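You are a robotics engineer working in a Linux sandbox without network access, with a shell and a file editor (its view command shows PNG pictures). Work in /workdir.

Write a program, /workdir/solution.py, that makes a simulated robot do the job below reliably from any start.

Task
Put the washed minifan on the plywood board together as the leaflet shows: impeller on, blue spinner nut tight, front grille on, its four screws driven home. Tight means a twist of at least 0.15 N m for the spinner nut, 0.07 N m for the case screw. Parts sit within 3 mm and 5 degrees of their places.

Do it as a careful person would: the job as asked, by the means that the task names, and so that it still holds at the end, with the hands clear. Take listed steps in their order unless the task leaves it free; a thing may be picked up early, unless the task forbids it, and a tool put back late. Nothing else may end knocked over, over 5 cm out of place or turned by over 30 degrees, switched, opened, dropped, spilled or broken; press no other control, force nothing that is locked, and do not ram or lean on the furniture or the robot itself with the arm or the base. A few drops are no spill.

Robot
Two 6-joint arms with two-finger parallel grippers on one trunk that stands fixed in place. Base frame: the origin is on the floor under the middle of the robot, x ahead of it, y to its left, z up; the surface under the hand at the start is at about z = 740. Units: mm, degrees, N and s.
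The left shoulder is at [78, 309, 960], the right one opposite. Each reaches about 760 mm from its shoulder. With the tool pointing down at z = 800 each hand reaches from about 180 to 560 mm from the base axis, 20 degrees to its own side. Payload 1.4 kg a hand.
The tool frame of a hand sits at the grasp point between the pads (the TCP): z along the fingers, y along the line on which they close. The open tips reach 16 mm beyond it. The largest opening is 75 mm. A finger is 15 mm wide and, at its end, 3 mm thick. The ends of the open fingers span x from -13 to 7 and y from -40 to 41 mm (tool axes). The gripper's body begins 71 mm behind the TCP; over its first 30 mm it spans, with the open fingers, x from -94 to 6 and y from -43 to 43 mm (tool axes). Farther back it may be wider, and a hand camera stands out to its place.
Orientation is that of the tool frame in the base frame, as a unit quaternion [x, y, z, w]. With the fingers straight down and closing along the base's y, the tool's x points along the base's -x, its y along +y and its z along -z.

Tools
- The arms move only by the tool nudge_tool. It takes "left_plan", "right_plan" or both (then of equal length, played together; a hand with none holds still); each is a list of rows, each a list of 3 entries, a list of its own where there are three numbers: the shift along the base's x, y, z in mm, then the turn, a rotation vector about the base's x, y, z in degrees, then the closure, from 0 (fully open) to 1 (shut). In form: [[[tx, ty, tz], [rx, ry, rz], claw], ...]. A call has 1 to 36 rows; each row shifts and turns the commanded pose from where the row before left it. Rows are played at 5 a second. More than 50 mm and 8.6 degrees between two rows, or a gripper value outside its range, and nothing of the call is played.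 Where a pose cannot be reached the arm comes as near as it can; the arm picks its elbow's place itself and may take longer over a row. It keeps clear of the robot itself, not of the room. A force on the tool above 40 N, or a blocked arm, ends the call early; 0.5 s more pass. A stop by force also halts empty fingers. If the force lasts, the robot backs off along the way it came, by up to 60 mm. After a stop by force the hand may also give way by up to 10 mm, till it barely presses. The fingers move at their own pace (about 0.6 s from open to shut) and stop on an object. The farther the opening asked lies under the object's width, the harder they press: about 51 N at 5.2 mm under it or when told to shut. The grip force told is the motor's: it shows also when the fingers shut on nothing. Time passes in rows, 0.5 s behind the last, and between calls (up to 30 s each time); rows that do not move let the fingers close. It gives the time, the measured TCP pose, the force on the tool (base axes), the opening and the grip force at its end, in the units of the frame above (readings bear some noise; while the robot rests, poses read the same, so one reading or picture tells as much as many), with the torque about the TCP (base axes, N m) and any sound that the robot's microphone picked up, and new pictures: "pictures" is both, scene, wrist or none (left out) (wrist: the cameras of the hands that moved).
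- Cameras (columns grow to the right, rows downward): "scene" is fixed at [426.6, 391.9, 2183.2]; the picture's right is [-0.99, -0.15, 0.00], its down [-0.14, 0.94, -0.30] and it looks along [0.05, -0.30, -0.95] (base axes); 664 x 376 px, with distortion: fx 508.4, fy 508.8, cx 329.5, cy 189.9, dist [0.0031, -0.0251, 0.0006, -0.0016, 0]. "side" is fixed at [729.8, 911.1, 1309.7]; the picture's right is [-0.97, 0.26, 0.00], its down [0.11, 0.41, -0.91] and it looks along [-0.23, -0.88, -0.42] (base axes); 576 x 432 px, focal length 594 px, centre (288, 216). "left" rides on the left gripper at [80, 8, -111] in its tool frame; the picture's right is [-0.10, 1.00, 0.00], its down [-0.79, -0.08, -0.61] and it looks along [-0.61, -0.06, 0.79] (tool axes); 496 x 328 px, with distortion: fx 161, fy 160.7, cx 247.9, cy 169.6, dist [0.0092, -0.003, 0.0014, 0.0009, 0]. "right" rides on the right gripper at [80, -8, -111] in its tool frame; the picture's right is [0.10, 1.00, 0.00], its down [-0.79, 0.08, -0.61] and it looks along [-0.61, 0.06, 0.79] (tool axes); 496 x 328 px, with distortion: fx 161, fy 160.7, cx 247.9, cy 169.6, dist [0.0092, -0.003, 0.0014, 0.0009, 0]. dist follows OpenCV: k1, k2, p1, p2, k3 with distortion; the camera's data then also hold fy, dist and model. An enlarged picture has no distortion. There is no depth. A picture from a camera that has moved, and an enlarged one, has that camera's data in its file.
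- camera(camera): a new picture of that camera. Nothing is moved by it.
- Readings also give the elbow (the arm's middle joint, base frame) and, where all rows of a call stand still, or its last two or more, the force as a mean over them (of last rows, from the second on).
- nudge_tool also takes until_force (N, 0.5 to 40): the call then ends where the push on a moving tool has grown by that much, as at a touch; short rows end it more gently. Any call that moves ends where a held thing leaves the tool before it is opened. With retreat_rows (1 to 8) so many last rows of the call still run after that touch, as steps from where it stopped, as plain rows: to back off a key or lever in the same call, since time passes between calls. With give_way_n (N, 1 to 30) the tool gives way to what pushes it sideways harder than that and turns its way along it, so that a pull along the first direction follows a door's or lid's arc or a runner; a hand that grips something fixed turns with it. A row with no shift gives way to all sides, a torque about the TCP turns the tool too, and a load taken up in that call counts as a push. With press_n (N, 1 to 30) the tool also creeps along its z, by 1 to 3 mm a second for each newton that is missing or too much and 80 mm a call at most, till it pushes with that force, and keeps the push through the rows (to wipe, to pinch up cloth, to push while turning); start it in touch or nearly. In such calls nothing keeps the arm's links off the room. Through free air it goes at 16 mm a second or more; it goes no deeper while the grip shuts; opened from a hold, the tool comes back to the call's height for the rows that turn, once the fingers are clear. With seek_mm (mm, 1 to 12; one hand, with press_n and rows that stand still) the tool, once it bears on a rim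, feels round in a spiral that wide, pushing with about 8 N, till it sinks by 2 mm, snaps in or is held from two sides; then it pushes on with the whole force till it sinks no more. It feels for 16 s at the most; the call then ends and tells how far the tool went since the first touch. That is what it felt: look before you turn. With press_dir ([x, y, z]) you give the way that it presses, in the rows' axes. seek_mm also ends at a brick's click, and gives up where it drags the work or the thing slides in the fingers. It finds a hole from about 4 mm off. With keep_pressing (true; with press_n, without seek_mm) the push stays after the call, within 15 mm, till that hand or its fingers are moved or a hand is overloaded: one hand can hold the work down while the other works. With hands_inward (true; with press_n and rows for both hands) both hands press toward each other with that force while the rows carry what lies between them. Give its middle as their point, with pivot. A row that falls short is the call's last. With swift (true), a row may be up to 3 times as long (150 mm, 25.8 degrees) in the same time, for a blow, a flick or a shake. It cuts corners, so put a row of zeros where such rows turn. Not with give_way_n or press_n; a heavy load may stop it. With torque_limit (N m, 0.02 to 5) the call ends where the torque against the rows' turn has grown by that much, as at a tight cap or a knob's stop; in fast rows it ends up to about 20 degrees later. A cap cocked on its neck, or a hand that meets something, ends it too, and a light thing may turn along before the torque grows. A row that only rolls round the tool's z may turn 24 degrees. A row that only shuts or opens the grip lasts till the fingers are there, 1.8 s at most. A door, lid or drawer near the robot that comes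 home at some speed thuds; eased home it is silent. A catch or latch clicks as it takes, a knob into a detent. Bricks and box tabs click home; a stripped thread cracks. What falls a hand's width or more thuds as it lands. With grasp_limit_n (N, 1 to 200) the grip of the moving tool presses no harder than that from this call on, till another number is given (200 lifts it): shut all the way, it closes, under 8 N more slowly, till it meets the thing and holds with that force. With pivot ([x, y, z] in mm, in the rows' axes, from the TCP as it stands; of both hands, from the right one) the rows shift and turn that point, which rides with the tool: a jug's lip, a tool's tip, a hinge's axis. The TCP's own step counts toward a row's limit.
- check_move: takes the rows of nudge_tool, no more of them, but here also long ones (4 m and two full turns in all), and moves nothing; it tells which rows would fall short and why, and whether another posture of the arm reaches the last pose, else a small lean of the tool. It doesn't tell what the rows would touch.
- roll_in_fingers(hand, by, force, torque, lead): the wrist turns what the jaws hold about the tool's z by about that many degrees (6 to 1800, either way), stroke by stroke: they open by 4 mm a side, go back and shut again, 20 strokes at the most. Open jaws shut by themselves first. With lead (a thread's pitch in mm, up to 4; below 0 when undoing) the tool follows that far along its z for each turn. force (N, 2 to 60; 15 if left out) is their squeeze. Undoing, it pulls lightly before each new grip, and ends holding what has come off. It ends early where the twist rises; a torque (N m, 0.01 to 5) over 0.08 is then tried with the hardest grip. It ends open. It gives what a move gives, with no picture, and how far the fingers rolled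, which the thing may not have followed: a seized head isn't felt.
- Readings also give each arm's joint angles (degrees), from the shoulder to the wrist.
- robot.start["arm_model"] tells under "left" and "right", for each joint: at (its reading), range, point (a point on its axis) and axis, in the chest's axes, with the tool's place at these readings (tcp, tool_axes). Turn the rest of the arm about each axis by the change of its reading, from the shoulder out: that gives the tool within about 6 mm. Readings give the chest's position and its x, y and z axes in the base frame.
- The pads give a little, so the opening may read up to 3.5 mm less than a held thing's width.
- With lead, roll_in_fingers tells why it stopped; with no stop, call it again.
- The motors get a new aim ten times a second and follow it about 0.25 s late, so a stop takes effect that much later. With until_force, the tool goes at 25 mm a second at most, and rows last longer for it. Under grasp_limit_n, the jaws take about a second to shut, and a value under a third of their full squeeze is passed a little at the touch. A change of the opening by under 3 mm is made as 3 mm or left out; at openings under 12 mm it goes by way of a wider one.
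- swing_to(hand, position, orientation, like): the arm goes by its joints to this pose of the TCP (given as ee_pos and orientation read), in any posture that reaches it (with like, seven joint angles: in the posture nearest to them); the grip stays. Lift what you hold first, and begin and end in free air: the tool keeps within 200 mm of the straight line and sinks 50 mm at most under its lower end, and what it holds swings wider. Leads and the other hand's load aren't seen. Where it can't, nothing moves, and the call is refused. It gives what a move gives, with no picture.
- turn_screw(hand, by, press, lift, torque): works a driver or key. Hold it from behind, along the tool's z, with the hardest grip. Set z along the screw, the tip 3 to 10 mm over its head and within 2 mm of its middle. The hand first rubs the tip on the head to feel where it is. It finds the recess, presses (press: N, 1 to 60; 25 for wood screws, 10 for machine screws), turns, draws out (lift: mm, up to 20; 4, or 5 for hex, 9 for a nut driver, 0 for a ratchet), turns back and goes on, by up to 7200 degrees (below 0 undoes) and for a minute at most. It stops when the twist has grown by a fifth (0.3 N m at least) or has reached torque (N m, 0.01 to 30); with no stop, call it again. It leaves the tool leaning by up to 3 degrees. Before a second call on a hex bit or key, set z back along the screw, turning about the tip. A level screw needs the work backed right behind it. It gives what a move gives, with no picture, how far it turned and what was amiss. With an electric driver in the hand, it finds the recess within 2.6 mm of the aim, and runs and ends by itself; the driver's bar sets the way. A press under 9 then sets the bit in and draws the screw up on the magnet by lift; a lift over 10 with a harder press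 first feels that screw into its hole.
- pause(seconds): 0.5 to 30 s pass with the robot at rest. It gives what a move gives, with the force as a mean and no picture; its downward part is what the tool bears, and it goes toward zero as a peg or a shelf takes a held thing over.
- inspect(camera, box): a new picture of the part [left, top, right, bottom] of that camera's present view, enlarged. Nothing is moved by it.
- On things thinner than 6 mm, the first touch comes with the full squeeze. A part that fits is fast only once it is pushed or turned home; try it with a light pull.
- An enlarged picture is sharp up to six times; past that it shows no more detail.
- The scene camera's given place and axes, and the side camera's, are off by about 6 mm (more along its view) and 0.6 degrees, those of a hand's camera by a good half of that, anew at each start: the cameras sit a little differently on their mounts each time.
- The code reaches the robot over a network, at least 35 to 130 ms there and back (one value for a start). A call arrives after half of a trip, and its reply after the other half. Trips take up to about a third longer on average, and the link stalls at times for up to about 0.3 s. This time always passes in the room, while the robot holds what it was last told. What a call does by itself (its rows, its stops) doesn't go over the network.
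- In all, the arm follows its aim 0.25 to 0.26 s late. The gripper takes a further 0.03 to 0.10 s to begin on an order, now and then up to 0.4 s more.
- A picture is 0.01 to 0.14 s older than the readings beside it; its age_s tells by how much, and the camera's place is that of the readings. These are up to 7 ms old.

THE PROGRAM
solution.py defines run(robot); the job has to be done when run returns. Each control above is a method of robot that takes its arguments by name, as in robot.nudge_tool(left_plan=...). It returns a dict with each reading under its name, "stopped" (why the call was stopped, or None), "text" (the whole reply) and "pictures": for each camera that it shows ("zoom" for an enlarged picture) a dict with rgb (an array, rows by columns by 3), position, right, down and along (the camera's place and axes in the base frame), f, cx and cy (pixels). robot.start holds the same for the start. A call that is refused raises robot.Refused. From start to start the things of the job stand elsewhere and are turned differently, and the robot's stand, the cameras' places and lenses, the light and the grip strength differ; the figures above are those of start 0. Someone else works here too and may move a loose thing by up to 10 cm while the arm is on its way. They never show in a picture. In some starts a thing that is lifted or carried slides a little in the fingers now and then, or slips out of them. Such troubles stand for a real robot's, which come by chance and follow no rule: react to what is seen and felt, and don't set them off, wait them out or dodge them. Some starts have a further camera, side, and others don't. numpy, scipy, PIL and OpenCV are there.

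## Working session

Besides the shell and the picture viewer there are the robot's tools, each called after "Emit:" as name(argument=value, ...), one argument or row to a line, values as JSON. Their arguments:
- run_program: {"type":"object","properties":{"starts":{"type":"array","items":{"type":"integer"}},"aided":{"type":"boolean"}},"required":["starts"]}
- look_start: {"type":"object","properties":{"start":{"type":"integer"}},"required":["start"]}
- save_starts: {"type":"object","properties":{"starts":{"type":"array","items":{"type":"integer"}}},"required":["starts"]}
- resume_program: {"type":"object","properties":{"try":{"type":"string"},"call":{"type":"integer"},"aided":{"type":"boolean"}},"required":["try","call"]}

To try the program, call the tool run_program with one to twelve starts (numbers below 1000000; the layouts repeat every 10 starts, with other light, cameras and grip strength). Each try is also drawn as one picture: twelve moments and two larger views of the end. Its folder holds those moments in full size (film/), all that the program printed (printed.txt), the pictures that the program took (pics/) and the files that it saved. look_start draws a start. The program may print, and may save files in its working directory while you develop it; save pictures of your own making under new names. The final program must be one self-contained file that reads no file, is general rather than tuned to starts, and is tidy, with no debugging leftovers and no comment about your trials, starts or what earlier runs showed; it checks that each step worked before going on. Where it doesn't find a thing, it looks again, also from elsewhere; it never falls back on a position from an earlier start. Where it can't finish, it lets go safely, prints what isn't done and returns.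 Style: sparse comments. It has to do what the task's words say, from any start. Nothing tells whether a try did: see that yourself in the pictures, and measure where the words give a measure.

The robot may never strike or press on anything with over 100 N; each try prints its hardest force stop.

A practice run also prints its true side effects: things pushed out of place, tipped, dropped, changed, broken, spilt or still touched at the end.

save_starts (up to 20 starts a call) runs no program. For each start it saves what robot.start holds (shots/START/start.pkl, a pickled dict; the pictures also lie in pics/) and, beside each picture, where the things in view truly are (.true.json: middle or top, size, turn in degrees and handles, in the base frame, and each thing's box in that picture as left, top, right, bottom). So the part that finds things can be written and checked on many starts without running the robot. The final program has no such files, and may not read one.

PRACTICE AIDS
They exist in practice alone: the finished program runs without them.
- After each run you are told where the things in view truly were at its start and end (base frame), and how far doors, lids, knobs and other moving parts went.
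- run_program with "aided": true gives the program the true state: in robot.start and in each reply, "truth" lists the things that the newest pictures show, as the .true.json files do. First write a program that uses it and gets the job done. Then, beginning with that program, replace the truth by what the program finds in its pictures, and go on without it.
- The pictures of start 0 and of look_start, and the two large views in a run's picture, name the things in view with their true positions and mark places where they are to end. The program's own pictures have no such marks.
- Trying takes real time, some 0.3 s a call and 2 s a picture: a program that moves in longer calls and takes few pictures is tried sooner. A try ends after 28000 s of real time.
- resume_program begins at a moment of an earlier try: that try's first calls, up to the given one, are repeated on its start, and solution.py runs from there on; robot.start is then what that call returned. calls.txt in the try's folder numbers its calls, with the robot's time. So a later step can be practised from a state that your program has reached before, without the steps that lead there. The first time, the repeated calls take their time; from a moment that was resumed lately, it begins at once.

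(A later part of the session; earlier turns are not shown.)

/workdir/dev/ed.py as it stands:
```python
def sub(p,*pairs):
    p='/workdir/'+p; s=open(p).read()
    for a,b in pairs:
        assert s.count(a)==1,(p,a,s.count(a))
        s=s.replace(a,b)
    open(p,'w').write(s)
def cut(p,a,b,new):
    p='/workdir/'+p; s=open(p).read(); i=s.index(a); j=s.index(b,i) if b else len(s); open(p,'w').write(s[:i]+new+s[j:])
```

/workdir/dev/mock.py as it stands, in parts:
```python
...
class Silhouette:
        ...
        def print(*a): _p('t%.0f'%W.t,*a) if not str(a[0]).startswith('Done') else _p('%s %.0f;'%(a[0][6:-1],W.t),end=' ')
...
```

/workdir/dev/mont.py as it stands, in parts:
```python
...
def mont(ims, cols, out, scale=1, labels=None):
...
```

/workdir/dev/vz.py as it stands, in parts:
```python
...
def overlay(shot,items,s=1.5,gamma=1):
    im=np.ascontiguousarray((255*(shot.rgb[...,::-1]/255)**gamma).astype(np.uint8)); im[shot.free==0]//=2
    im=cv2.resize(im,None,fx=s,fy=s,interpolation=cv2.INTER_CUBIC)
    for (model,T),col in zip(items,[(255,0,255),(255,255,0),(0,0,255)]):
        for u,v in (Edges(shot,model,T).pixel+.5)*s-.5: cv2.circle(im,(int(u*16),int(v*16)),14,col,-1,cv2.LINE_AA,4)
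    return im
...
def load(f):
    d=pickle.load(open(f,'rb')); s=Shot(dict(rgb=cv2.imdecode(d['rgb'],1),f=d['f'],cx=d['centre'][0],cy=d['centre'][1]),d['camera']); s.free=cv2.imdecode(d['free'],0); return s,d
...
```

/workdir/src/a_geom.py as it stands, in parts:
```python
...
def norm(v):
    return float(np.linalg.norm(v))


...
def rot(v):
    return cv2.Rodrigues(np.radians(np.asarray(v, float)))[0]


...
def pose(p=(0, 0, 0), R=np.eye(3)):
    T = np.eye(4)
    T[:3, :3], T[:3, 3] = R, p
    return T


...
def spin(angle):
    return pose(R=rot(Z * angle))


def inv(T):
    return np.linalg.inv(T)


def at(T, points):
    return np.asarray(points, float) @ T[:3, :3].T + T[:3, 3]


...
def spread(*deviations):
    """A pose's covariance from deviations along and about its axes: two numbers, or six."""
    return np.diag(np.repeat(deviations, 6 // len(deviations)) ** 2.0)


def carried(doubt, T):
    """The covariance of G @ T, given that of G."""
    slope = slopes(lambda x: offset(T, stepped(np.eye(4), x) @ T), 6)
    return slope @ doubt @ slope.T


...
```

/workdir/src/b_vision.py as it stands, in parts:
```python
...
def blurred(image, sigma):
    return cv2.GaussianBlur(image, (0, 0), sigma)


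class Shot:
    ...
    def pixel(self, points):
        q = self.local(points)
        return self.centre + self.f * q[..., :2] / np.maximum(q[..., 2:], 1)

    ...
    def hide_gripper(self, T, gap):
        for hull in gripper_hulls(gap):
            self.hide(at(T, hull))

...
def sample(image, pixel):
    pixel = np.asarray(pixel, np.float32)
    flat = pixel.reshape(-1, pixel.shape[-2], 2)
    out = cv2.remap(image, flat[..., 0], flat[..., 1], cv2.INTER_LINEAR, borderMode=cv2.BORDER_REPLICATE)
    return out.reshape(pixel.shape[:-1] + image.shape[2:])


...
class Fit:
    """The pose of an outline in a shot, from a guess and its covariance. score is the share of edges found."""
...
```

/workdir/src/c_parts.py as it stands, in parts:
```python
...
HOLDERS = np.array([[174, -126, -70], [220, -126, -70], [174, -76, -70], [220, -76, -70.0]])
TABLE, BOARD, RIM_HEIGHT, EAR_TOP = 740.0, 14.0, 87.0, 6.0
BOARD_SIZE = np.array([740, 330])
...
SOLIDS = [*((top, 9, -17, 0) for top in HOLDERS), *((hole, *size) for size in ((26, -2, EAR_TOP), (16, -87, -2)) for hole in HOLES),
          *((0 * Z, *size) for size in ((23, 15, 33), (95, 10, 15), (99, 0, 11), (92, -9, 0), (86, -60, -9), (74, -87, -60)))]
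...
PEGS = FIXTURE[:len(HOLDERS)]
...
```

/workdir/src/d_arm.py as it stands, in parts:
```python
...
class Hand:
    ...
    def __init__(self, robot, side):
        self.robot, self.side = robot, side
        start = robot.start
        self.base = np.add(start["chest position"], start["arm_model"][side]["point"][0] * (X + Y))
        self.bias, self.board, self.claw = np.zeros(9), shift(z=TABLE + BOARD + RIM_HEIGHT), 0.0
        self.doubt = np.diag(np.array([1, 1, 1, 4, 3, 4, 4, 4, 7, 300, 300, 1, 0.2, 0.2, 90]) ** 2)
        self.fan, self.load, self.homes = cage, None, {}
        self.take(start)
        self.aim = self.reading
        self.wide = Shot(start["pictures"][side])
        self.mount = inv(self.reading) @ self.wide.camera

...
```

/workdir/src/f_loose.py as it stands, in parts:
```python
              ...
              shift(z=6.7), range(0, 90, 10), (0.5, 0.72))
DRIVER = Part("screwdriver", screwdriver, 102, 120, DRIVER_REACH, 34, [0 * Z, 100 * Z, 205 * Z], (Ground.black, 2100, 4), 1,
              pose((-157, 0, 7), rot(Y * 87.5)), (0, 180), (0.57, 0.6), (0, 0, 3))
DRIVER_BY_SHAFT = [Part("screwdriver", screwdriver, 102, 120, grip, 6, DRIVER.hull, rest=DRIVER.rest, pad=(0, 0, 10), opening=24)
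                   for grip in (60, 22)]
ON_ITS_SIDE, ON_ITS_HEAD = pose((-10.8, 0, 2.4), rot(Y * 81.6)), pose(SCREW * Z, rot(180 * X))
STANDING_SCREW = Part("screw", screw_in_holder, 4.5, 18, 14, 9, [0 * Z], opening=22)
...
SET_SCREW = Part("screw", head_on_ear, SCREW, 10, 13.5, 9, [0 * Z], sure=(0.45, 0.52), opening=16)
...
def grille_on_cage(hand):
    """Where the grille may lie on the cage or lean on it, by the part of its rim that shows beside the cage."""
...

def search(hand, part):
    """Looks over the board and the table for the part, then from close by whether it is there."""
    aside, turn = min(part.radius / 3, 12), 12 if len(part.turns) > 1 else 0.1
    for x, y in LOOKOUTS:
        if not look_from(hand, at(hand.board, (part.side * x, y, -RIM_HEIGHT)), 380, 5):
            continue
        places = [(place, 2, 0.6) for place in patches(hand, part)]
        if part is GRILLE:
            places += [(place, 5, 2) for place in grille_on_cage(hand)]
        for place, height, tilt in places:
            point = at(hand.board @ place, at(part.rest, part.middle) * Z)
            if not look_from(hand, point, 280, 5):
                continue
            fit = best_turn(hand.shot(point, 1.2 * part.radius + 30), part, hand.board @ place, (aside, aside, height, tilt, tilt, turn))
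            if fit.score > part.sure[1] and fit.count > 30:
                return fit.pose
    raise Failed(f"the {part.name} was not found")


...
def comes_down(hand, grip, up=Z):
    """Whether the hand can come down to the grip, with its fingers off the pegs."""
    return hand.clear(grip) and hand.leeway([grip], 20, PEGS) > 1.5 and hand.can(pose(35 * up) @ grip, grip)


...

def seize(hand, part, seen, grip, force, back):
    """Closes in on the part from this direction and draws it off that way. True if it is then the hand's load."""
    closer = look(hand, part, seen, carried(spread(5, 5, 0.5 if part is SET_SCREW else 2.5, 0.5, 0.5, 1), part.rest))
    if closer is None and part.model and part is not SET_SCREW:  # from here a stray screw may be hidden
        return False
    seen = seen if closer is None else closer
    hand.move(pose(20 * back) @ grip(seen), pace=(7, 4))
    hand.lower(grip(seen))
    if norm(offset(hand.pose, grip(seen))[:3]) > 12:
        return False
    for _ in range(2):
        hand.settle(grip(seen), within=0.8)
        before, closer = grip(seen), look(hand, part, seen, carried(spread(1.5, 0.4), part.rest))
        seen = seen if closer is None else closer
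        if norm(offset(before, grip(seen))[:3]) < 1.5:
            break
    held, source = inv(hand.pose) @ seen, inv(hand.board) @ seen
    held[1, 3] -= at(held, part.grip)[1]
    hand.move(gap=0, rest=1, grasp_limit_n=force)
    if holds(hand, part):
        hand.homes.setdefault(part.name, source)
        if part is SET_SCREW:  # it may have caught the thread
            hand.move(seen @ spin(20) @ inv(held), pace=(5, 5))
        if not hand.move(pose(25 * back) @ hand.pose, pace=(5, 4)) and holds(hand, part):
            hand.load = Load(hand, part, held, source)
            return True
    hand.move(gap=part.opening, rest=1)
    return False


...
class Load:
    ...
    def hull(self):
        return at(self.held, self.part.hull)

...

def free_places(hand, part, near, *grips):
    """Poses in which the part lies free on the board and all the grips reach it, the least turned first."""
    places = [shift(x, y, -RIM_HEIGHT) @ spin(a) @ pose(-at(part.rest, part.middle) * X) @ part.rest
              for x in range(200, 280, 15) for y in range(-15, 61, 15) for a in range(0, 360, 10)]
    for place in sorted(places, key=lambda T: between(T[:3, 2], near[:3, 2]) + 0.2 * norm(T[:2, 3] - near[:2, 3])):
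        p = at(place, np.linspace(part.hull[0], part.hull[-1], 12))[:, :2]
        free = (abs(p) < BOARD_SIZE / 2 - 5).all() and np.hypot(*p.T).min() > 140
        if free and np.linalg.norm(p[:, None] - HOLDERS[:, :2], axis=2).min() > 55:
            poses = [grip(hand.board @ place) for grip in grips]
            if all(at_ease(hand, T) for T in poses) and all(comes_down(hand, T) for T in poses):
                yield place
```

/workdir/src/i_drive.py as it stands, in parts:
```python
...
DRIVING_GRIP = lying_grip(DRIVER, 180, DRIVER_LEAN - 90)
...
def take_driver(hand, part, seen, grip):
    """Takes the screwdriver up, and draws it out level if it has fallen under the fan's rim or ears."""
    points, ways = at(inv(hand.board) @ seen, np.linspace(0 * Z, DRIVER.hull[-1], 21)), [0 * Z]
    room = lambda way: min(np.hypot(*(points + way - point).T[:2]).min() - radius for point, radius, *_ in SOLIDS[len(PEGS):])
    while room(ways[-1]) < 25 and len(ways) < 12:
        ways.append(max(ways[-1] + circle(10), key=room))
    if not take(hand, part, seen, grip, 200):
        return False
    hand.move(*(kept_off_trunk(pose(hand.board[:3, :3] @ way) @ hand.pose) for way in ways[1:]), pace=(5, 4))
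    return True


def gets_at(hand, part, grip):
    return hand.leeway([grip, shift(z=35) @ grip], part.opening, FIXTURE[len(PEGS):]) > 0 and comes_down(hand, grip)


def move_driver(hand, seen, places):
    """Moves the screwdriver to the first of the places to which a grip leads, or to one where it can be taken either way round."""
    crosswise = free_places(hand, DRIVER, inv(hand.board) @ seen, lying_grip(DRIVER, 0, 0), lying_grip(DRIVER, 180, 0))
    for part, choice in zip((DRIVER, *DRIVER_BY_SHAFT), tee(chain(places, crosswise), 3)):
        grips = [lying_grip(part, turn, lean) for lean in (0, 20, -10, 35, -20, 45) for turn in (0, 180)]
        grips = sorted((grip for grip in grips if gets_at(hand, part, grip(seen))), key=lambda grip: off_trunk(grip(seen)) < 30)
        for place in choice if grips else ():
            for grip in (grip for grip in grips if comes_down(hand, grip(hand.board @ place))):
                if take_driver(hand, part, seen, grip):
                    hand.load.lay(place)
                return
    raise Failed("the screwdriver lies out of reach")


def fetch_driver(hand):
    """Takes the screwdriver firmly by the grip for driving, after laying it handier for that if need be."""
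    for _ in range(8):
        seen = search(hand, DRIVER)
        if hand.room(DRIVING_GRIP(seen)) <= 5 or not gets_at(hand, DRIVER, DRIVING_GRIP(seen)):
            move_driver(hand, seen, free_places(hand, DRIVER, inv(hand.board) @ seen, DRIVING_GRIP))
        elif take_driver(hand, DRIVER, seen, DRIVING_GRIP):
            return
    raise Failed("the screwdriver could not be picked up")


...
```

View /workdir/v/a.png

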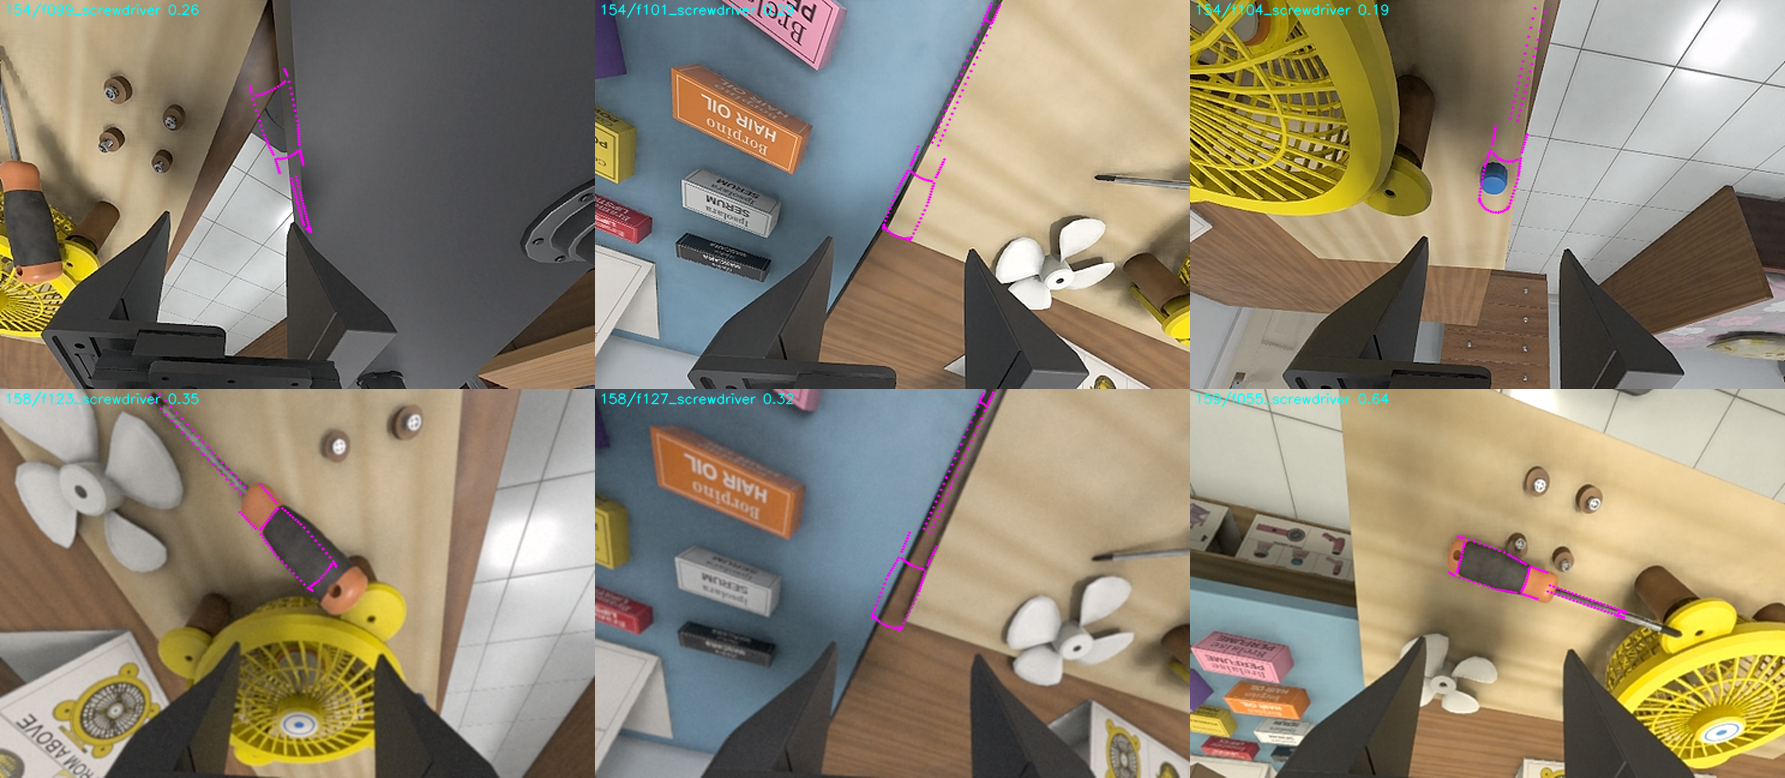

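```bash
cd /workdir; sed -n 1,150p src/b_vision.py; sed -n 1,20p src/c_parts.py; sed -n 146,167p src/c_parts.py; cat src/j_run.py; sed -n 1,103p src/a_geom.py
```

```text
# ---------------------------------------------------------------- pictures

TONES = {
    "light": lambda r, g, b: r + g + b + 40,
    "dark": lambda r, g, b: -(r + g + b + 40),
    "yellow": lambda r, g, b: np.maximum(np.minimum(r, g) - b, 0) + 15,
    "blue": lambda r, g, b: np.maximum(b - r + 20, 0) + 25,
    "orange": lambda r, g, b: np.maximum(r - 1.2 * g, 0) + 15,
    "white": lambda r, g, b: 100 * (b + 10) / (r + 10),
    "steel": lambda r, g, b: np.maximum(100 * (b + 10) / (r + 10), 40),
}


def blurred(image, sigma):
    return cv2.GaussianBlur(image, (0, 0), sigma)


class Shot:
    """An undistorted picture with its camera's pose."""

    def __init__(self, picture, camera=None):
        self.rgb = np.asarray(picture["rgb"], np.float32)
        self.f, self.centre = picture["f"], np.array([picture["cx"], picture["cy"]])
        if camera is None:
            axes = np.column_stack([picture[k] for k in ("right", "down", "along")])
            camera = pose(picture["position"], Rotation.from_matrix(axes).as_matrix())
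        self.camera = camera
        self.free = np.ones(self.rgb.shape[:2], np.uint8)
        self.cache = {}

    def coarse(self):
        rgb, (cx, cy) = cv2.resize(self.rgb, None, fx=1 / 3, fy=1 / 3, interpolation=cv2.INTER_AREA), (self.centre - 1) / 3
        shot = Shot(dict(rgb=rgb, f=self.f / 3, cx=cx, cy=cy), self.camera)
        shot.free = cv2.resize(self.free, shot.free.shape[::-1])
        return shot

    def local(self, points):
        return (points - self.camera[:3, 3]) @ self.camera[:3, :3]

    def pixel(self, points):
        q = self.local(points)
        return self.centre + self.f * q[..., :2] / np.maximum(q[..., 2:], 1)

    def ray(self, pixel):
        d = (np.asarray(pixel, float) - self.centre) / self.f
        return np.concatenate([d, np.ones_like(d[..., :1])], -1) @ self.camera[:3, :3].T

    def on_plane(self, pixel, frame, z):
        """Where the pixel's ray meets the height z of frame, in that frame."""
        eye, d = at(inv(frame), self.camera[:3, 3]), self.ray(pixel) @ frame[:3, :3]
        return eye + d * (z - eye[2]) / d[..., 2:]

    def covered(self, points):
        hull = cv2.convexHull(np.clip(self.pixel(points), -3000, 3000).astype(np.int32))
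        return cv2.fillConvexPoly(np.zeros_like(self.free), hull, 1)

    def hide(self, points):
        self.free &= ~self.covered(points)

    def hide_gripper(self, T, gap):
        for hull in gripper_hulls(gap):
            self.hide(at(T, hull))

    def sees(self, pixel):
        u, v = np.round(pixel[..., 0]).astype(int), np.round(pixel[..., 1]).astype(int)
        h, w = self.free.shape
        return (u > 2) & (u < w - 3) & (v > 2) & (v < h - 3) & (self.free[v.clip(0, h - 1), u.clip(0, w - 1)] > 0)

    def tone(self, name, blur=0.7):
        """A grey picture in which one kind of surface stands out."""
        if (name, blur) not in self.cache:
            self.cache[name, blur] = blurred(TONES[name](*np.moveaxis(self.rgb, 2, 0)), blur)
        return self.cache[name, blur]

    def excess(self, image):
        """By how much each pixel exceeds what is usual round it."""
        free = self.free[::8, ::8] > 0
        coarse = np.where(free, image[::8, ::8], np.median(image[::8, ::8][free]) if free.any() else 0)
        return image - cv2.resize(median_filter(coarse, 13), image.shape[::-1])

    def steel(self):
        """From 0 to 1, how much each pixel looks like bright steel: greyer and more finely marked than its ground."""
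        r, g, b = np.moveaxis(self.rgb + 10, 2, 0)
        light, tint = np.log(r + g + b), np.log(np.maximum(blurred(b, 1) / blurred(r, 1), 0.33))
        marked = blurred(abs(blurred(light, 0.7) - blurred(light, 1.6)), 1.2)
        signs = np.maximum(self.excess(tint), 0) / 0.2 + self.excess(marked) / 0.045
        return np.tanh(np.maximum(signs, 0) ** 2) * self.free


class Ground:
    """A shot redrawn from straight above, at one height of a frame, 2 mm to a cell."""

    def __init__(self, shot, frame, z, half_x, half_y):
        x, y = np.meshgrid(np.arange(-half_x, half_x, 2.0), np.arange(-half_y, half_y, 2.0))
        self.points = np.dstack([x, y, np.full_like(x, z)])
        pixel = shot.pixel(at(frame, self.points))
        self.seen = shot.sees(pixel)
        self.r, self.g, self.b = np.moveaxis(sample(shot.rgb, pixel), 2, 0) + 1

    def yellow(self):
        return self.seen & (self.b < 0.45 * self.g) & (self.g > 0.72 * self.r) & (self.g > 50)

    def pale(self):
        """Less coloured than the wood round it."""
        tint = self.b / self.r
        wood = self.seen & (tint > 0.35) & (abs(self.points[..., :2]) < BOARD_SIZE / 2).all(2)
        return self.seen & (tint > 1.17 * np.percentile(tint[wood if wood.any() else self.seen], 45))

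    def white(self):
        return self.pale() & (self.b < 1.25 * self.r) & (self.b > 0.8 * np.median(self.b[self.seen]))

    def black(self):
        return self.pale() & (self.r < 0.6 * np.median(self.r[self.seen]))

    def blue(self):
        return self.seen & (self.b > 1.6 * self.r) & (self.b > 1.1 * self.g)

    def blobs(self, mask, area, bridge):
        """The middle and the heading of each patch of about this area, the likeliest first."""
        mask = cv2.morphologyEx(mask.astype(np.uint8), cv2.MORPH_OPEN, np.ones((2, 2), np.uint8))
        mask = cv2.morphologyEx(mask, cv2.MORPH_CLOSE, np.ones((bridge // 2 | 1,) * 2, np.uint8))
        _, labels, stats, _ = cv2.connectedComponentsWithStats(mask)
        misfit = abs(np.log(4 * stats[:, 4] / area))
        for k in (k for k in np.argsort(misfit) if k and misfit[k] < 1.2):
            points = self.points[labels == k]
            yield points.mean(0), heading(np.linalg.eigh(np.cov(points[:, :2].T))[1][:, 1])

    def peaks(self, mask, radius, count):
        """The places round which the mask is densest, each with the share of the disc that it fills."""
        disc = cv2.getStructuringElement(cv2.MORPH_ELLIPSE, (int(radius) | 1,) * 2).astype(np.float32)
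        share = cv2.filter2D(mask.astype(np.float32), -1, disc / disc.sum(), borderType=cv2.BORDER_CONSTANT)
        for _ in range(count):
            best = np.unravel_index(share.argmax(), share.shape)
            yield self.points[best], float(share[best])
            share[np.linalg.norm(self.points - self.points[best], axis=2) < 1.4 * radius] = 0


def sample(image, pixel):
    pixel = np.asarray(pixel, np.float32)
    flat = pixel.reshape(-1, pixel.shape[-2], 2)
    out = cv2.remap(image, flat[..., 0], flat[..., 1], cv2.INTER_LINEAR, borderMode=cv2.BORDER_REPLICATE)
    return out.reshape(pixel.shape[:-1] + image.shape[2:])


class Outline:
    """Points on a thing's edges. At each, its tone falls toward the direction out."""

    def __init__(self, eye):


# ---------------------------------------------------------------- the parts
# Each part's frame has z up and its origin on the axis.

HOLES = 76.1 * np.array([[-1, 1, 0], [1, 1, 0], [1, -1, 0], [-1, -1, 0]])
HOLDERS = np.array([[174, -126, -70], [220, -126, -70], [174, -76, -70], [220, -76, -70.0]])
TABLE, BOARD, RIM_HEIGHT, EAR_TOP = 740.0, 14.0, 87.0, 6.0
BOARD_SIZE = np.array([740, 330])
SCREW, STANDING, MID_SCREW = 18.5, 11.6, 9.5 * Z
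# What stands on the board, as upright cylinders: a point of the axis, radius, bottom, top.
SOLIDS = [*((top, 9, -17, 0) for top in HOLDERS), *((hole, *size) for size in ((26, -2, EAR_TOP), (16, -87, -2)) for hole in HOLES),
          *((0 * Z, *size) for size in ((23, 15, 33), (95, 10, 15), (99, 0, 11), (92, -9, 0), (86, -60, -9), (74, -87, -60)))]
FIXTURE = [point + cylinder(*size) for point, *size in SOLIDS]
PEGS = FIXTURE[:len(HOLDERS)]


def posts(o):
    """The board's posts and the bosses in them, in the cage's frame."""
    clear = lambda p: in_sight(o.eye, p, 0 * Z, 100, -60, 12)
        overlap = under(self.steel, inner) / (np.maximum(under(self.free, inner), 0.8 * inner.sum()) + beside + 1)
        _, score, _, pixel = cv2.minMaxLoc(overlap * self.near)
        return score, pose(shot.on_plane(pixel, np.eye(4), middle[2]) - middle) @ T


def driver_tip(o):
    """Origin in the tip, z toward the handle."""
    off_handle = lambda p: in_sight(o.eye, p, 0 * Z, 14, 103, 190)
    o.flanks(0 * Z, 2.9, 4, 13, 8, "dark", upper=3)
    o.band(14, 3, 8, "dark", Z)
    o.flanks(0 * Z, 3, 16, 98, 20, "light", signed=False, weight=0.5, keep=off_handle)
    o.flanks(0 * Z, 13.2, 106, 123, 8, "orange")
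    o.band(126.2, 13, 24, "orange", Z)


def screwdriver(o):
    driver_tip(o)
    o.flanks(0 * Z, 13.8, 129, 148, 8, "dark", upper=16.6)
    o.flanks(0 * Z, 16.9, 152, 186, 8, "dark")
    o.flanks(0 * Z, 16.6, 191, 196, 4, "orange", upper=15.6)
    o.band(189.5, 16, 24, "orange", -Z)



# ---------------------------------------------------------------- the job

def restore_board(hand):
    """The screwdriver goes back first, unless its place is out of reach till the board is back."""
    with suppress(Failed):
        return_driver(hand)
    empty(hand)
    return_board(hand)


def run(robot):
    left, right = Hand(robot, "left"), Hand(robot, "right")
    work = [("board in reach", draw_board, left, right), ("impeller on", put_impeller, right),
            ("spinner nut tight", put_nut, left), ("grille on", put_grille, left, right),
            ("screws in", put_screws, right, left), ("screws driven home", drive_screws, right, left)]
    clearing = [("left hand empty", empty, left), ("left hand clear", left.park), ("right hand empty", empty, right),
                ("board back", restore_board, right), ("screwdriver back", return_driver, right), ("right hand clear", right.park)]

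    def succeeds(name, step, *hands):
        try:
            step(*hands)
        except (Failed, robot.Refused) as trouble:
            print(f"Not done: {name} ({trouble}).")
            return False
        print(f"Done: {name}.")
        return True

    while work and succeeds(*work.pop(0)):
        pass
    for name, *_ in work:
        print(f"Not done: {name}.")
    for step in clearing:
        succeeds(*step)
from contextlib import suppress
from itertools import chain, cycle, islice, product, tee

import cv2
import numpy as np
from scipy.ndimage import median_filter
from scipy.spatial import ConvexHull
from scipy.spatial.transform import Rotation

# Units: mm, degrees, N. A pose is a 4 x 4 matrix.
X, Y, Z = np.eye(3)


def norm(v):
    return float(np.linalg.norm(v))


def unit(v):
    return np.asarray(v, float) / np.linalg.norm(v, axis=-1, keepdims=True)


def rot(v):
    return cv2.Rodrigues(np.radians(np.asarray(v, float)))[0]


def rotvec(R):
    return np.degrees(Rotation.from_matrix(R[:3, :3]).as_rotvec())


def pose(p=(0, 0, 0), R=np.eye(3)):
    T = np.eye(4)
    T[:3, :3], T[:3, 3] = R, p
    return T


def shift(x=0, y=0, z=0):
    return pose((x, y, z))


def spin(angle):
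    return pose(R=rot(Z * angle))


def inv(T):
    return np.linalg.inv(T)


def at(T, points):
    return np.asarray(points, float) @ T[:3, :3].T + T[:3, 3]


def stepped(T, x):
    return T @ pose(x[:3], rot(x[3:]))


def offset(A, B):
    """The shift and turn, in the axes of A, that lead from A to B."""
    D = inv(A) @ B
    return np.r_[D[:3, 3], rotvec(D)]


def heading(v):
    return float(np.degrees(np.arctan2(v[1], v[0])))


def between(a, b):
    return float(np.degrees(np.arccos(np.clip(unit(a) @ unit(b), -1, 1))))


def wrap(angle, period=360):
    return (angle + period / 2) % period - period / 2


def slopes(function, n, step=0.01):
    """The Jacobian of a function of n numbers, at zero."""
    zero = function(np.zeros(n))
    return np.stack([(function(step * e) - zero) / step for e in np.eye(n)], -1)


def spread(*deviations):
    """A pose's covariance from deviations along and about its axes: two numbers, or six."""
    return np.diag(np.repeat(deviations, 6 // len(deviations)) ** 2.0)


def carried(doubt, T):
    """The covariance of G @ T, given that of G."""
    slope = slopes(lambda x: offset(T, stepped(np.eye(4), x) @ T), 6)
    return slope @ doubt @ slope.T


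def circle(radius, n=12):
    return [radius * rot(Z * a)[:, 0] for a in np.arange(n) * 360 / n]


def cylinder(radius, z0, z1):
    """Points all over the side of an upright cylinder."""
    ring = np.array(circle(radius, max(int(radius), 12)))
    return np.vstack([ring + z * Z for z in np.linspace(z0, z1, int(z1 - z0) // 6 + 2)])


def leaning(yaw, lean):
    """Tool axes with level jaws, the fingers leaning from straight down toward yaw."""
    return rot(Z * yaw) @ rot(-Y * lean) @ np.diag([-1.0, 1, -1])
```

```bash
cd /workdir; mkdir -p old/src_055; cp src/*.py old/src_055/; python3 - <<'E'
exec(open('dev/ed.py').read())
sub('src/f_loose.py',
('''def search(hand, part):''','''def propped_driver(shot, board):
    """The best fit of a screwdriver that has fallen onto a peg or the fan, by the black between the orange ends of its handle."""
    r, g, b = np.moveaxis(shot.rgb, 2, 0)
    black, orange = (blurred(np.float32(mask * shot.free), 1.5) for mask in ((r < 1.4 * b) & (r < 0.6 * np.percentile(r, 75)), r > 1.35 * g))
    spots = at(board, [[(x, y, -RIM_HEIGHT)] for x in range(-130, 300, 5) for y in range(-200, 200, 5)])

    def placed(T):
        share = lambda image, ys, zs: sample(image, shot.pixel(spots + at(T, list(product([0], ys, zs))))).mean(1)
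        merit = share(black, (-8, 8), (137, 178)) * (1 - share(black, (-24, 24), [160])) * share(orange, (-6, 6), [114])
        merit *= 0.5 + share(orange, (-8, 8), [198])
        return merit.max(), pose(spots[merit.argmax(), 0]) @ T

    fits, doubt = [], carried(spread(8, 8, 8, 5, 5, 0.1), pose(-DRIVER.grip))
    for height, slope in DRIVER_PROPS:
        ways = (spin(a) @ pose(height * Z, rot(Y * (90 - slope))) @ pose(-DRIVER.grip) for a in range(0, 360, 10))
        fits.append(Fit(shot, screwdriver, max(map(placed, ways), key=lambda item: item[0])[1], doubt, 18))
    return max(fits, key=lambda fit: fit.merit)


def search(hand, part):'''),
('''ON_ITS_SIDE, ON_ITS_HEAD =''','''# The height and slope of a fallen driver's handle: on a peg, with the tip on the fan, itself on the fan, all on the fan.
DRIVER_PROPS = (22, 3), (45, -27), (88, 32), (115, 3)
ON_ITS_SIDE, ON_ITS_HEAD ='''))
E
cat > dev/t140.py <<'E'
exec(open('/workdir/dev/vz.py').read())
ims=[]
for f in sys.argv[1:]:
    shot,d=load(f); m=d['meta']; shot.free[:]=1; shot.hide_gripper(m['hand'],m['gap']); t=time.time()
    fit=propped_driver(shot,m['board']); T=inv(m['board'])@fit.pose
    print(f[14:],'flat %.2f'%d.get('score',0),'-> %.2f n %d'%(fit.score,fit.count),'mid',at(T,102*Z),'tip',T[:3,3],'grip h %.0f slope %.1f'%(at(T,157*Z)[2]+87,np.degrees(np.arcsin(T[2,2]))),'%.1fs'%(time.time()-t))
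    ims.append(overlay(shot,[(screwdriver,fit.pose)],1))
mont(ims,4,'/workdir/v/a.png')
E
ls runs/055_start154/g* runs/055_start158/g* runs/055_start159/g* | tr '\n' ' ' | sed 's/runs.055_start//g'; echo
R=runs/055_start; OMP_NUM_THREADS=1 python3 dev/t140.py ${R}154/g098* ${R}154/f099* ${R}158/g122* ${R}158/f123* ${R}159/g053* ${R}159/f055* ${R}159/f059* ${R}151/f058* ${R}153/f103* ${R}152/f115* ${R}150/f111* ${R}147/f158*
```

```text
154/g001_-30.pkl 154/g005_-70.pkl 154/g017_-67.pkl 154/g042_-75.pkl 154/g048_-75.pkl 154/g053_-75.pkl 154/g060_-75.pkl 154/g065_-75.pkl 154/g069_-75.pkl 154/g077_-75.pkl 154/g082_-75.pkl 154/g087_-75.pkl 154/g093_-75.pkl 154/g098_-75.pkl 154/g103_-75.pkl 154/g110_-75.pkl 154/g115_-75.pkl 154/g118_-75.pkl 154/g121_-75.pkl 158/g001_-30.pkl 158/g008_-70.pkl 158/g020_-67.pkl 158/g046_-75.pkl 158/g052_-75.pkl 158/g056_-75.pkl 158/g060_-75.pkl 158/g064_-75.pkl 158/g068_-75.pkl 158/g072_-75.pkl 158/g076_-75.pkl 158/g081_-75.pkl 158/g087_-75.pkl 158/g094_-75.pkl 158/g099_-75.pkl 158/g106_-75.pkl 158/g111_-75.pkl 158/g117_-75.pkl 158/g122_-75.pkl 158/g129_-75.pkl 158/g136_-75.pkl 158/g143_-75.pkl 158/g146_-75.pkl 158/g149_-75.pkl 159/g001_-30.pkl 159/g008_-70.pkl 159/g020_-67.pkl 159/g036_-75.pkl 159/g042_-75.pkl 159/g048_-75.pkl 159/g053_-75.pkl 159/g057_-75.pkl 159/g061_-75.pkl 159/g065_-75.pkl 159/g069_-75.pkl 159/g073_-75.pkl 159/g077_-75.pkl 159/g081_-75.pkl 
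154/g098_-75.pkl flat 0.00 -> 0.86 n 130 mid [145.62 -21.86 -31.62] tip [215.75  24.3  -89.55] grip h 87 slope 34.6 1.4s
154/f099_screwdriver.pkl flat 0.26 -> 0.88 n 86 mid [145.32 -21.44 -29.21] tip [218.35  22.73 -85.07] grip h 88 slope 33.2 1.2s
158/g122_-75.pkl flat 0.00 -> 0.72 n 140 mid [166.76 -11.44 -38.02] tip [232.88  44.65 -91.74] grip h 78 slope 31.8 1.3s
158/f123_screwdriver.pkl flat 0.35 -> 0.74 n 138 mid [166.47 -11.97 -42.68] tip [235.86  44.03 -92.21] grip h 71 slope 29.1 1.4s
159/g053_-75.pkl flat 0.00 -> 0.85 n 140 mid [187.55 -64.6  -33.89] tip [ 98.63 -76.14  14.74] grip h 27 slope -28.5 1.5s
159/f055_screwdriver.pkl flat 0.64 -> 0.78 n 140 mid [188.3  -64.41 -35.51] tip [ 98.08 -75.31  10.81] grip h 27 slope -27.0 1.4s
159/f059_screwdriver.pkl flat 0.64 -> 0.76 n 140 mid [188.34 -64.58 -35.63] tip [ 98.1  -75.43  10.66] grip h 26 slope -27.0 1.3s
151/f058_screwdriver.pkl flat 0.68 -> 0.54 n 140 mid [232.77  -4.94 -79.16] tip [282.79  83.83 -83.78] grip h 10 slope 2.6 1.3s
153/f103_screwdriver.pkl flat 0.66 -> 0.69 n 132 mid [191.68  -5.2  -86.43] tip [149.84 -97.67 -96.61] grip h 6 slope 5.7 1.2s
152/f115_screwdriver.pkl flat 0.73 -> 0.84 n 140 mid [239.51 -13.15 -88.64] tip [137.88 -14.85 -97.15] grip h 3 slope 4.8 1.3s
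150/f111_screwdriver.pkl flat 0.83 -> 0.85 n 140 mid [180.68  30.76 -80.03] tip [270.55  78.82 -84.25] grip h 9 slope 2.4 1.2s
147/f158_screwdriver.pkl flat 0.84 -> 0.88 n 138 mid [261.06  69.79 -76.57] tip [173.46 121.96 -73.9 ] grip h 9 slope -1.5 1.1s
```

View /workdir/v/a.png

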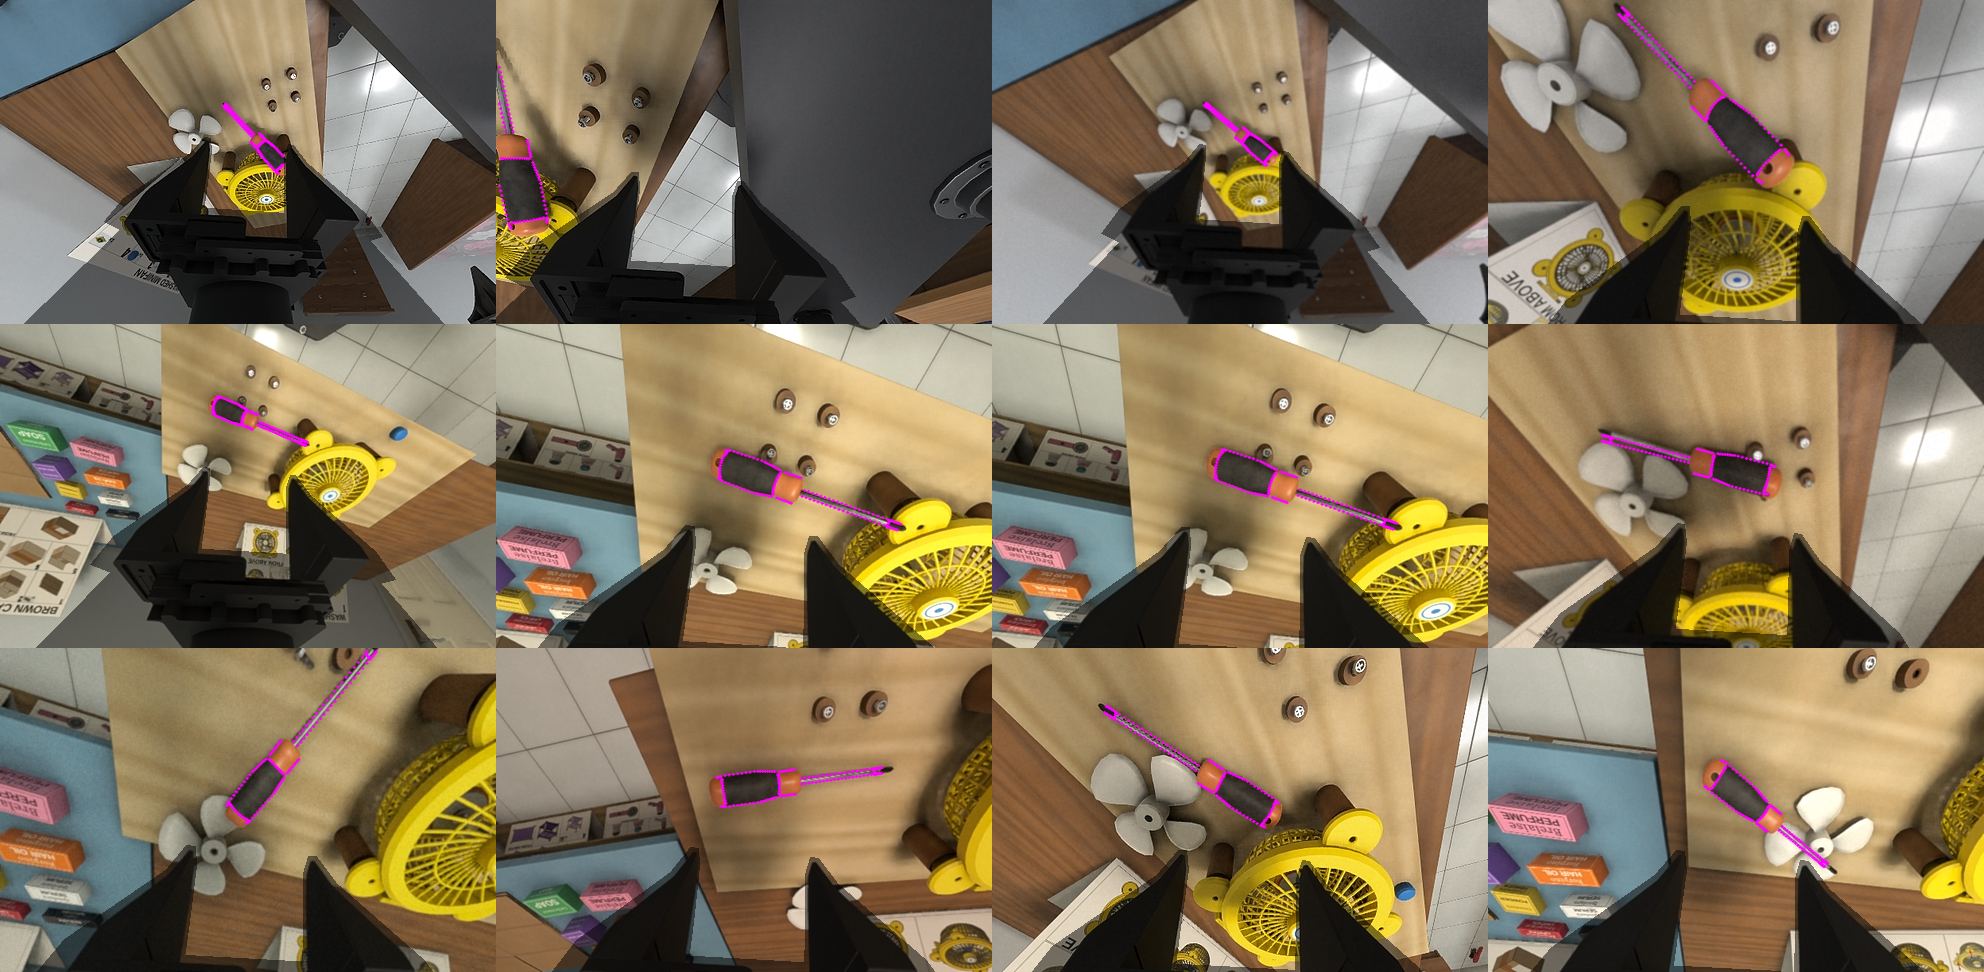

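```bash
cd /workdir; python3 - <<'E'
exec(open('dev/ed.py').read())
s=open('src/f_loose.py').read()
a=s.index('def propped_driver'); b=s.index('def search(hand, part):')
s=s[:a]+'''def driver_anyhow(shot, board):
    """The best fit of a screwdriver however it rests, by the black between the orange ends of its handle."""
    r, g, b = np.moveaxis(shot.rgb, 2, 0)
    masks = (r < 1.4 * b) & (r < 0.6 * np.percentile(r, 75)), r > 1.35 * g
    black, orange = (blurred(np.float32(mask * shot.free), 1.5) for mask in masks)
    spots = at(board, [[(x, y, -RIM_HEIGHT)] for x in range(-220, 360, 5) for y in range(-200, 200, 5)])

    def placed(T):
        share = lambda image, ys, zs: sample(image, shot.pixel(spots + at(T, list(product([0], ys, zs))))).mean(1)
        merit = share(black, (-8, 8), (137, 178)) * (1 - share(black, (-24, 24), [160]))
        merit *= share(orange, (-6, 6), [114]) * (0.5 + share(orange, (-8, 8), [198]))
        return merit.max(), pose(spots[merit.argmax(), 0]) @ T

    fits, doubt = [], carried(spread(8, 8, 8, 5, 5, 0.1), pose(-DRIVER.grip))
    for height, slope in DRIVER_RESTS:
        ways = (spin(a) @ pose(height * Z, rot(Y * (90 - slope))) @ pose(-DRIVER.grip) for a in range(0, 360, 10))
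        fits.append(Fit(shot, screwdriver, max(map(placed, ways), key=lambda item: item[0])[1], doubt, 18))
    return max(fits, key=lambda fit: fit.merit)


def is_propped(place):
    return at(place, DRIVER.hull)[:, 2].max() > -20


def driver_on_fan(hand):
    """Where a screwdriver that has fallen may lean on the fan or lie on it."""
    fit = driver_anyhow(hand.shot(), hand.board)
    if fit.score > DRIVER.sure[1] and fit.count > 70 and is_propped(inv(hand.board) @ fit.pose):
        yield inv(hand.board) @ fit.pose @ inv(DRIVER.rest)


'''+s[b:]
open('src/f_loose.py','w').write(s)
sub('src/f_loose.py',
('''# The height and slope of a fallen driver's handle: on a peg, with the tip on the fan, itself on the fan, all on the fan.
DRIVER_PROPS = (22, 3), (45, -27), (88, 32), (115, 3)''','''# The height and slope of the driver's handle: on the board, with the tip on the fan, with the handle on it, all on it.
DRIVER_RESTS = (16, 3), (40, -27), (88, 32), (115, 3)'''),
('''DRIVER_REACH, 34, [0 * Z''','''DRIVER_REACH, 33, [0 * Z'''),
('''(0.57, 0.6), (0, 0, 3))''','''(0.57, 0.6), (0, 0, 3), 58, 4.5)'''),
('''            places += [(place, 5, 2) for place in grille_on_cage(hand)]
''','''            places += [(place, 5, 2) for place in grille_on_cage(hand)]
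        elif part is DRIVER and part.name in hand.homes:
            places[:0] = [(place, 5, 2) for place in driver_on_fan(hand)]
'''),
('''def seize(hand, part, seen, grip, force, back):''','''def only_hidden(hand, part, seen):
    """Whether a part that does not show from beside its grip is still there: a stray screw, or the driver once found there anew."""
    again, hand.missed = norm(at(seen, part.middle) - hand.missed) < 8, at(seen, part.middle)
    return part.model is None or part is SET_SCREW or (again and part.name == DRIVER.name)


def seize(hand, part, seen, grip, force, back):'''),
('''    if closer is None and part.model and part is not SET_SCREW:  # from here a stray screw may be hidden
''','''    if closer is None and not only_hidden(hand, part, seen):
'''),
('''def free_places(hand, part, near, *grips):''','''def elbow_room(part, place):
    """How much farther than it needs to a lying part stays from the fan and the pegs."""
    p = at(place, np.linspace(part.hull[0], part.hull[-1], 12))[:, :2]
    return min(np.hypot(*p.T).min() - 140, np.linalg.norm(p[:, None] - HOLDERS[:, :2], axis=2).min() - 55)


def free_places(hand, part, near, *grips):'''),
('''        p = at(place, np.linspace(part.hull[0], part.hull[-1], 12))[:, :2]
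        free = (abs(p) < BOARD_SIZE / 2 - 5).all() and np.hypot(*p.T).min() > 140
        if free and np.linalg.norm(p[:, None] - HOLDERS[:, :2], axis=2).min() > 55:
''','''        if (abs(at(place, part.hull)[:, :2]) < BOARD_SIZE / 2 - 5).all() and elbow_room(part, place) > 0:
'''))
sub('src/d_arm.py',('self.fan, self.load, self.homes = cage, None, {}','self.fan, self.load, self.homes, self.missed = cage, None, {}, 0 * Z'))
sub('src/i_drive.py',
('''    points, ways = at(inv(hand.board) @ seen, np.linspace(0 * Z, DRIVER.hull[-1], 21)), [0 * Z]
    room = lambda way: min(np.hypot(*(points + way - point).T[:2]).min() - radius for point, radius, *_ in SOLIDS[len(PEGS):])
''','''    points, ways = at(inv(hand.board) @ seen, np.linspace(0 * Z, DRIVER.hull[-1], 21)), [0 * Z]
    low = points[points[:, 2] < -50]
    room = lambda way: min(np.hypot(*(low + way - p).T[:2]).min(initial=np.inf) - radius for p, radius, *_ in SOLIDS[len(PEGS):])
'''),
('''if comes_down(hand, grip(hand.board @ place))):''','''if comes_down(hand, hand.board @ place @ inv(seen) @ grip(seen))):'''),
('''    for _ in range(8):
        seen = search(hand, DRIVER)
        if hand.room(DRIVING_GRIP(seen)) <= 5 or not gets_at(hand, DRIVER, DRIVING_GRIP(seen)):
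            move_driver(hand, seen, free_places(hand, DRIVER, inv(hand.board) @ seen, DRIVING_GRIP))
''','''    for attempt in range(8):
        seen = search(hand, DRIVER)
        place, grip = inv(hand.board) @ seen, DRIVING_GRIP(seen)
        cramped = is_propped(place) or elbow_room(DRIVER, place) < -12 - 4 * attempt
        if cramped or hand.room(grip) <= 5 or not gets_at(hand, DRIVER, grip):
            move_driver(hand, seen, free_places(hand, DRIVER, place, DRIVING_GRIP))
'''))
E
grep -n "free_places(\|DRIVER.width\|part.width\|\.opening" src/*.py | cut -c1-170
cat > dev/t141.py <<'E'
exec(open('/workdir/dev/vz.py').read())
from multiprocessing import Pool
def one(f):
    shot,d=load(f); m=d['meta']; shot.free[:]=1; shot.hide_gripper(m['hand'],m['gap']); t=time.time()
    fit=driver_anyhow(shot,m['board']); T=inv(m['board'])@fit.pose
    return f[14:],round(fit.score,2),fit.count,bool(is_propped(T)),at(T,102*Z).round(),round(time.time()-t,1)
fs=sorted(glob.glob('runs/055_start*/g*_-75.pkl')); print(len(fs))
R=Pool(os.cpu_count()).map(one,fs)
for r in R:
    if r[3] and r[1]>0.45: print(*r)
print('flat found',sum(not r[3] and r[1]>0.6 for r in R),'weak',sum(r[1]<=0.6 for r in R),'time',np.mean([r[5] for r in R]))
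E
nproc; OMP_NUM_THREADS=1 python3 dev/t141.py
```

```text
src/f_loose.py:18:        self.grip, self.width, self.opening, self.play = grip * Z, width, opening or width + 24, play
src/f_loose.py:185:    return abs(hand.gap + 1.5 - part.width) < part.play
src/f_loose.py:220:    hand.move(gap=part.opening, rest=1)
src/f_loose.py:227:    hand.travel(pose(35 * up) @ grip(seen), gap=part.opening)
src/f_loose.py:299:        self.hand.release(self.part.opening)
src/f_loose.py:344:def free_places(hand, part, near, *grips):
src/h_screws.py:193:    place = next(free_places(hand, STRAY_SCREW, handy, grip, SETTING_GRIP), handy)
src/i_drive.py:154:    return hand.leeway([grip, shift(z=35) @ grip], part.opening, FIXTURE[len(PEGS):]) > 0 and comes_down(hand, grip)
src/i_drive.py:159:    crosswise = free_places(hand, DRIVER, inv(hand.board) @ seen, lying_grip(DRIVER, 0, 0), lying_grip(DRIVER, 180, 0))
src/i_drive.py:178:            move_driver(hand, seen, free_places(hand, DRIVER, place, DRIVING_GRIP))
2
133
150/g087_-75.pkl 0.61 134 True [128. -55. -22.] 1.3
150/g126_-75.pkl 0.67 140 True [193.  11. -35.] 1.3
150/g134_-75.pkl 0.69 140 True [193.  12. -35.] 1.3
151/g060_-75.pkl 0.66 140 True [257. -13. -25.] 1.3
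151/g064_-75.pkl 0.67 140 True [256. -14. -28.] 1.3
151/g068_-75.pkl 0.61 140 True [258. -14. -23.] 1.3
151/g072_-75.pkl 0.63 140 True [257. -13. -27.] 1.3
151/g084_-75.pkl 0.66 140 True [257. -14. -24.] 1.3
152/g042_-75.pkl 0.6 140 True [264.  17. -27.] 1.3
153/g079_-75.pkl 0.73 140 True [268. -11. -44.] 1.4
153/g096_-75.pkl 0.74 140 True [260.   4. -43.] 1.4
154/g053_-75.pkl 0.54 140 True [ 183. -130.  -21.] 1.3
154/g098_-75.pkl 0.86 130 True [146. -22. -32.] 1.2
154/g103_-75.pkl 0.84 136 True [145. -20. -33.] 1.3
154/g110_-75.pkl 0.84 140 True [147. -23. -30.] 1.3
154/g115_-75.pkl 0.82 59 True [147. -22. -30.] 1.0
156/g048_-75.pkl 0.64 140 True [228.  -4. -42.] 1.4
156/g070_-75.pkl 0.66 140 True [129. -14. -36.] 1.3
158/g099_-75.pkl 0.7 140 True [219.   2. -40.] 1.7
158/g122_-75.pkl 0.72 140 True [167. -11. -38.] 1.6
158/g129_-75.pkl 0.76 136 True [163. -14. -36.] 1.7
158/g136_-75.pkl 0.73 140 True [168. -11. -40.] 1.6
159/g053_-75.pkl 0.85 140 True [187. -64. -35.] 1.4
159/g057_-75.pkl 0.85 140 True [187. -64. -35.] 1.4
159/g061_-75.pkl 0.86 140 True [187. -64. -36.] 1.6
159/g065_-75.pkl 0.87 140 True [187. -64. -37.] 1.7
159/g069_-75.pkl 0.86 140 True [188. -64. -34.] 1.7
159/g073_-75.pkl 0.86 140 True [187. -63. -36.] 1.7
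159/g077_-75.pkl 0.86 140 True [188. -64. -35.] 1.7
159/g081_-75.pkl 0.85 140 True [187. -64. -34.] 1.7
flat found 88 weak 17 time 1.3458646616541354
```

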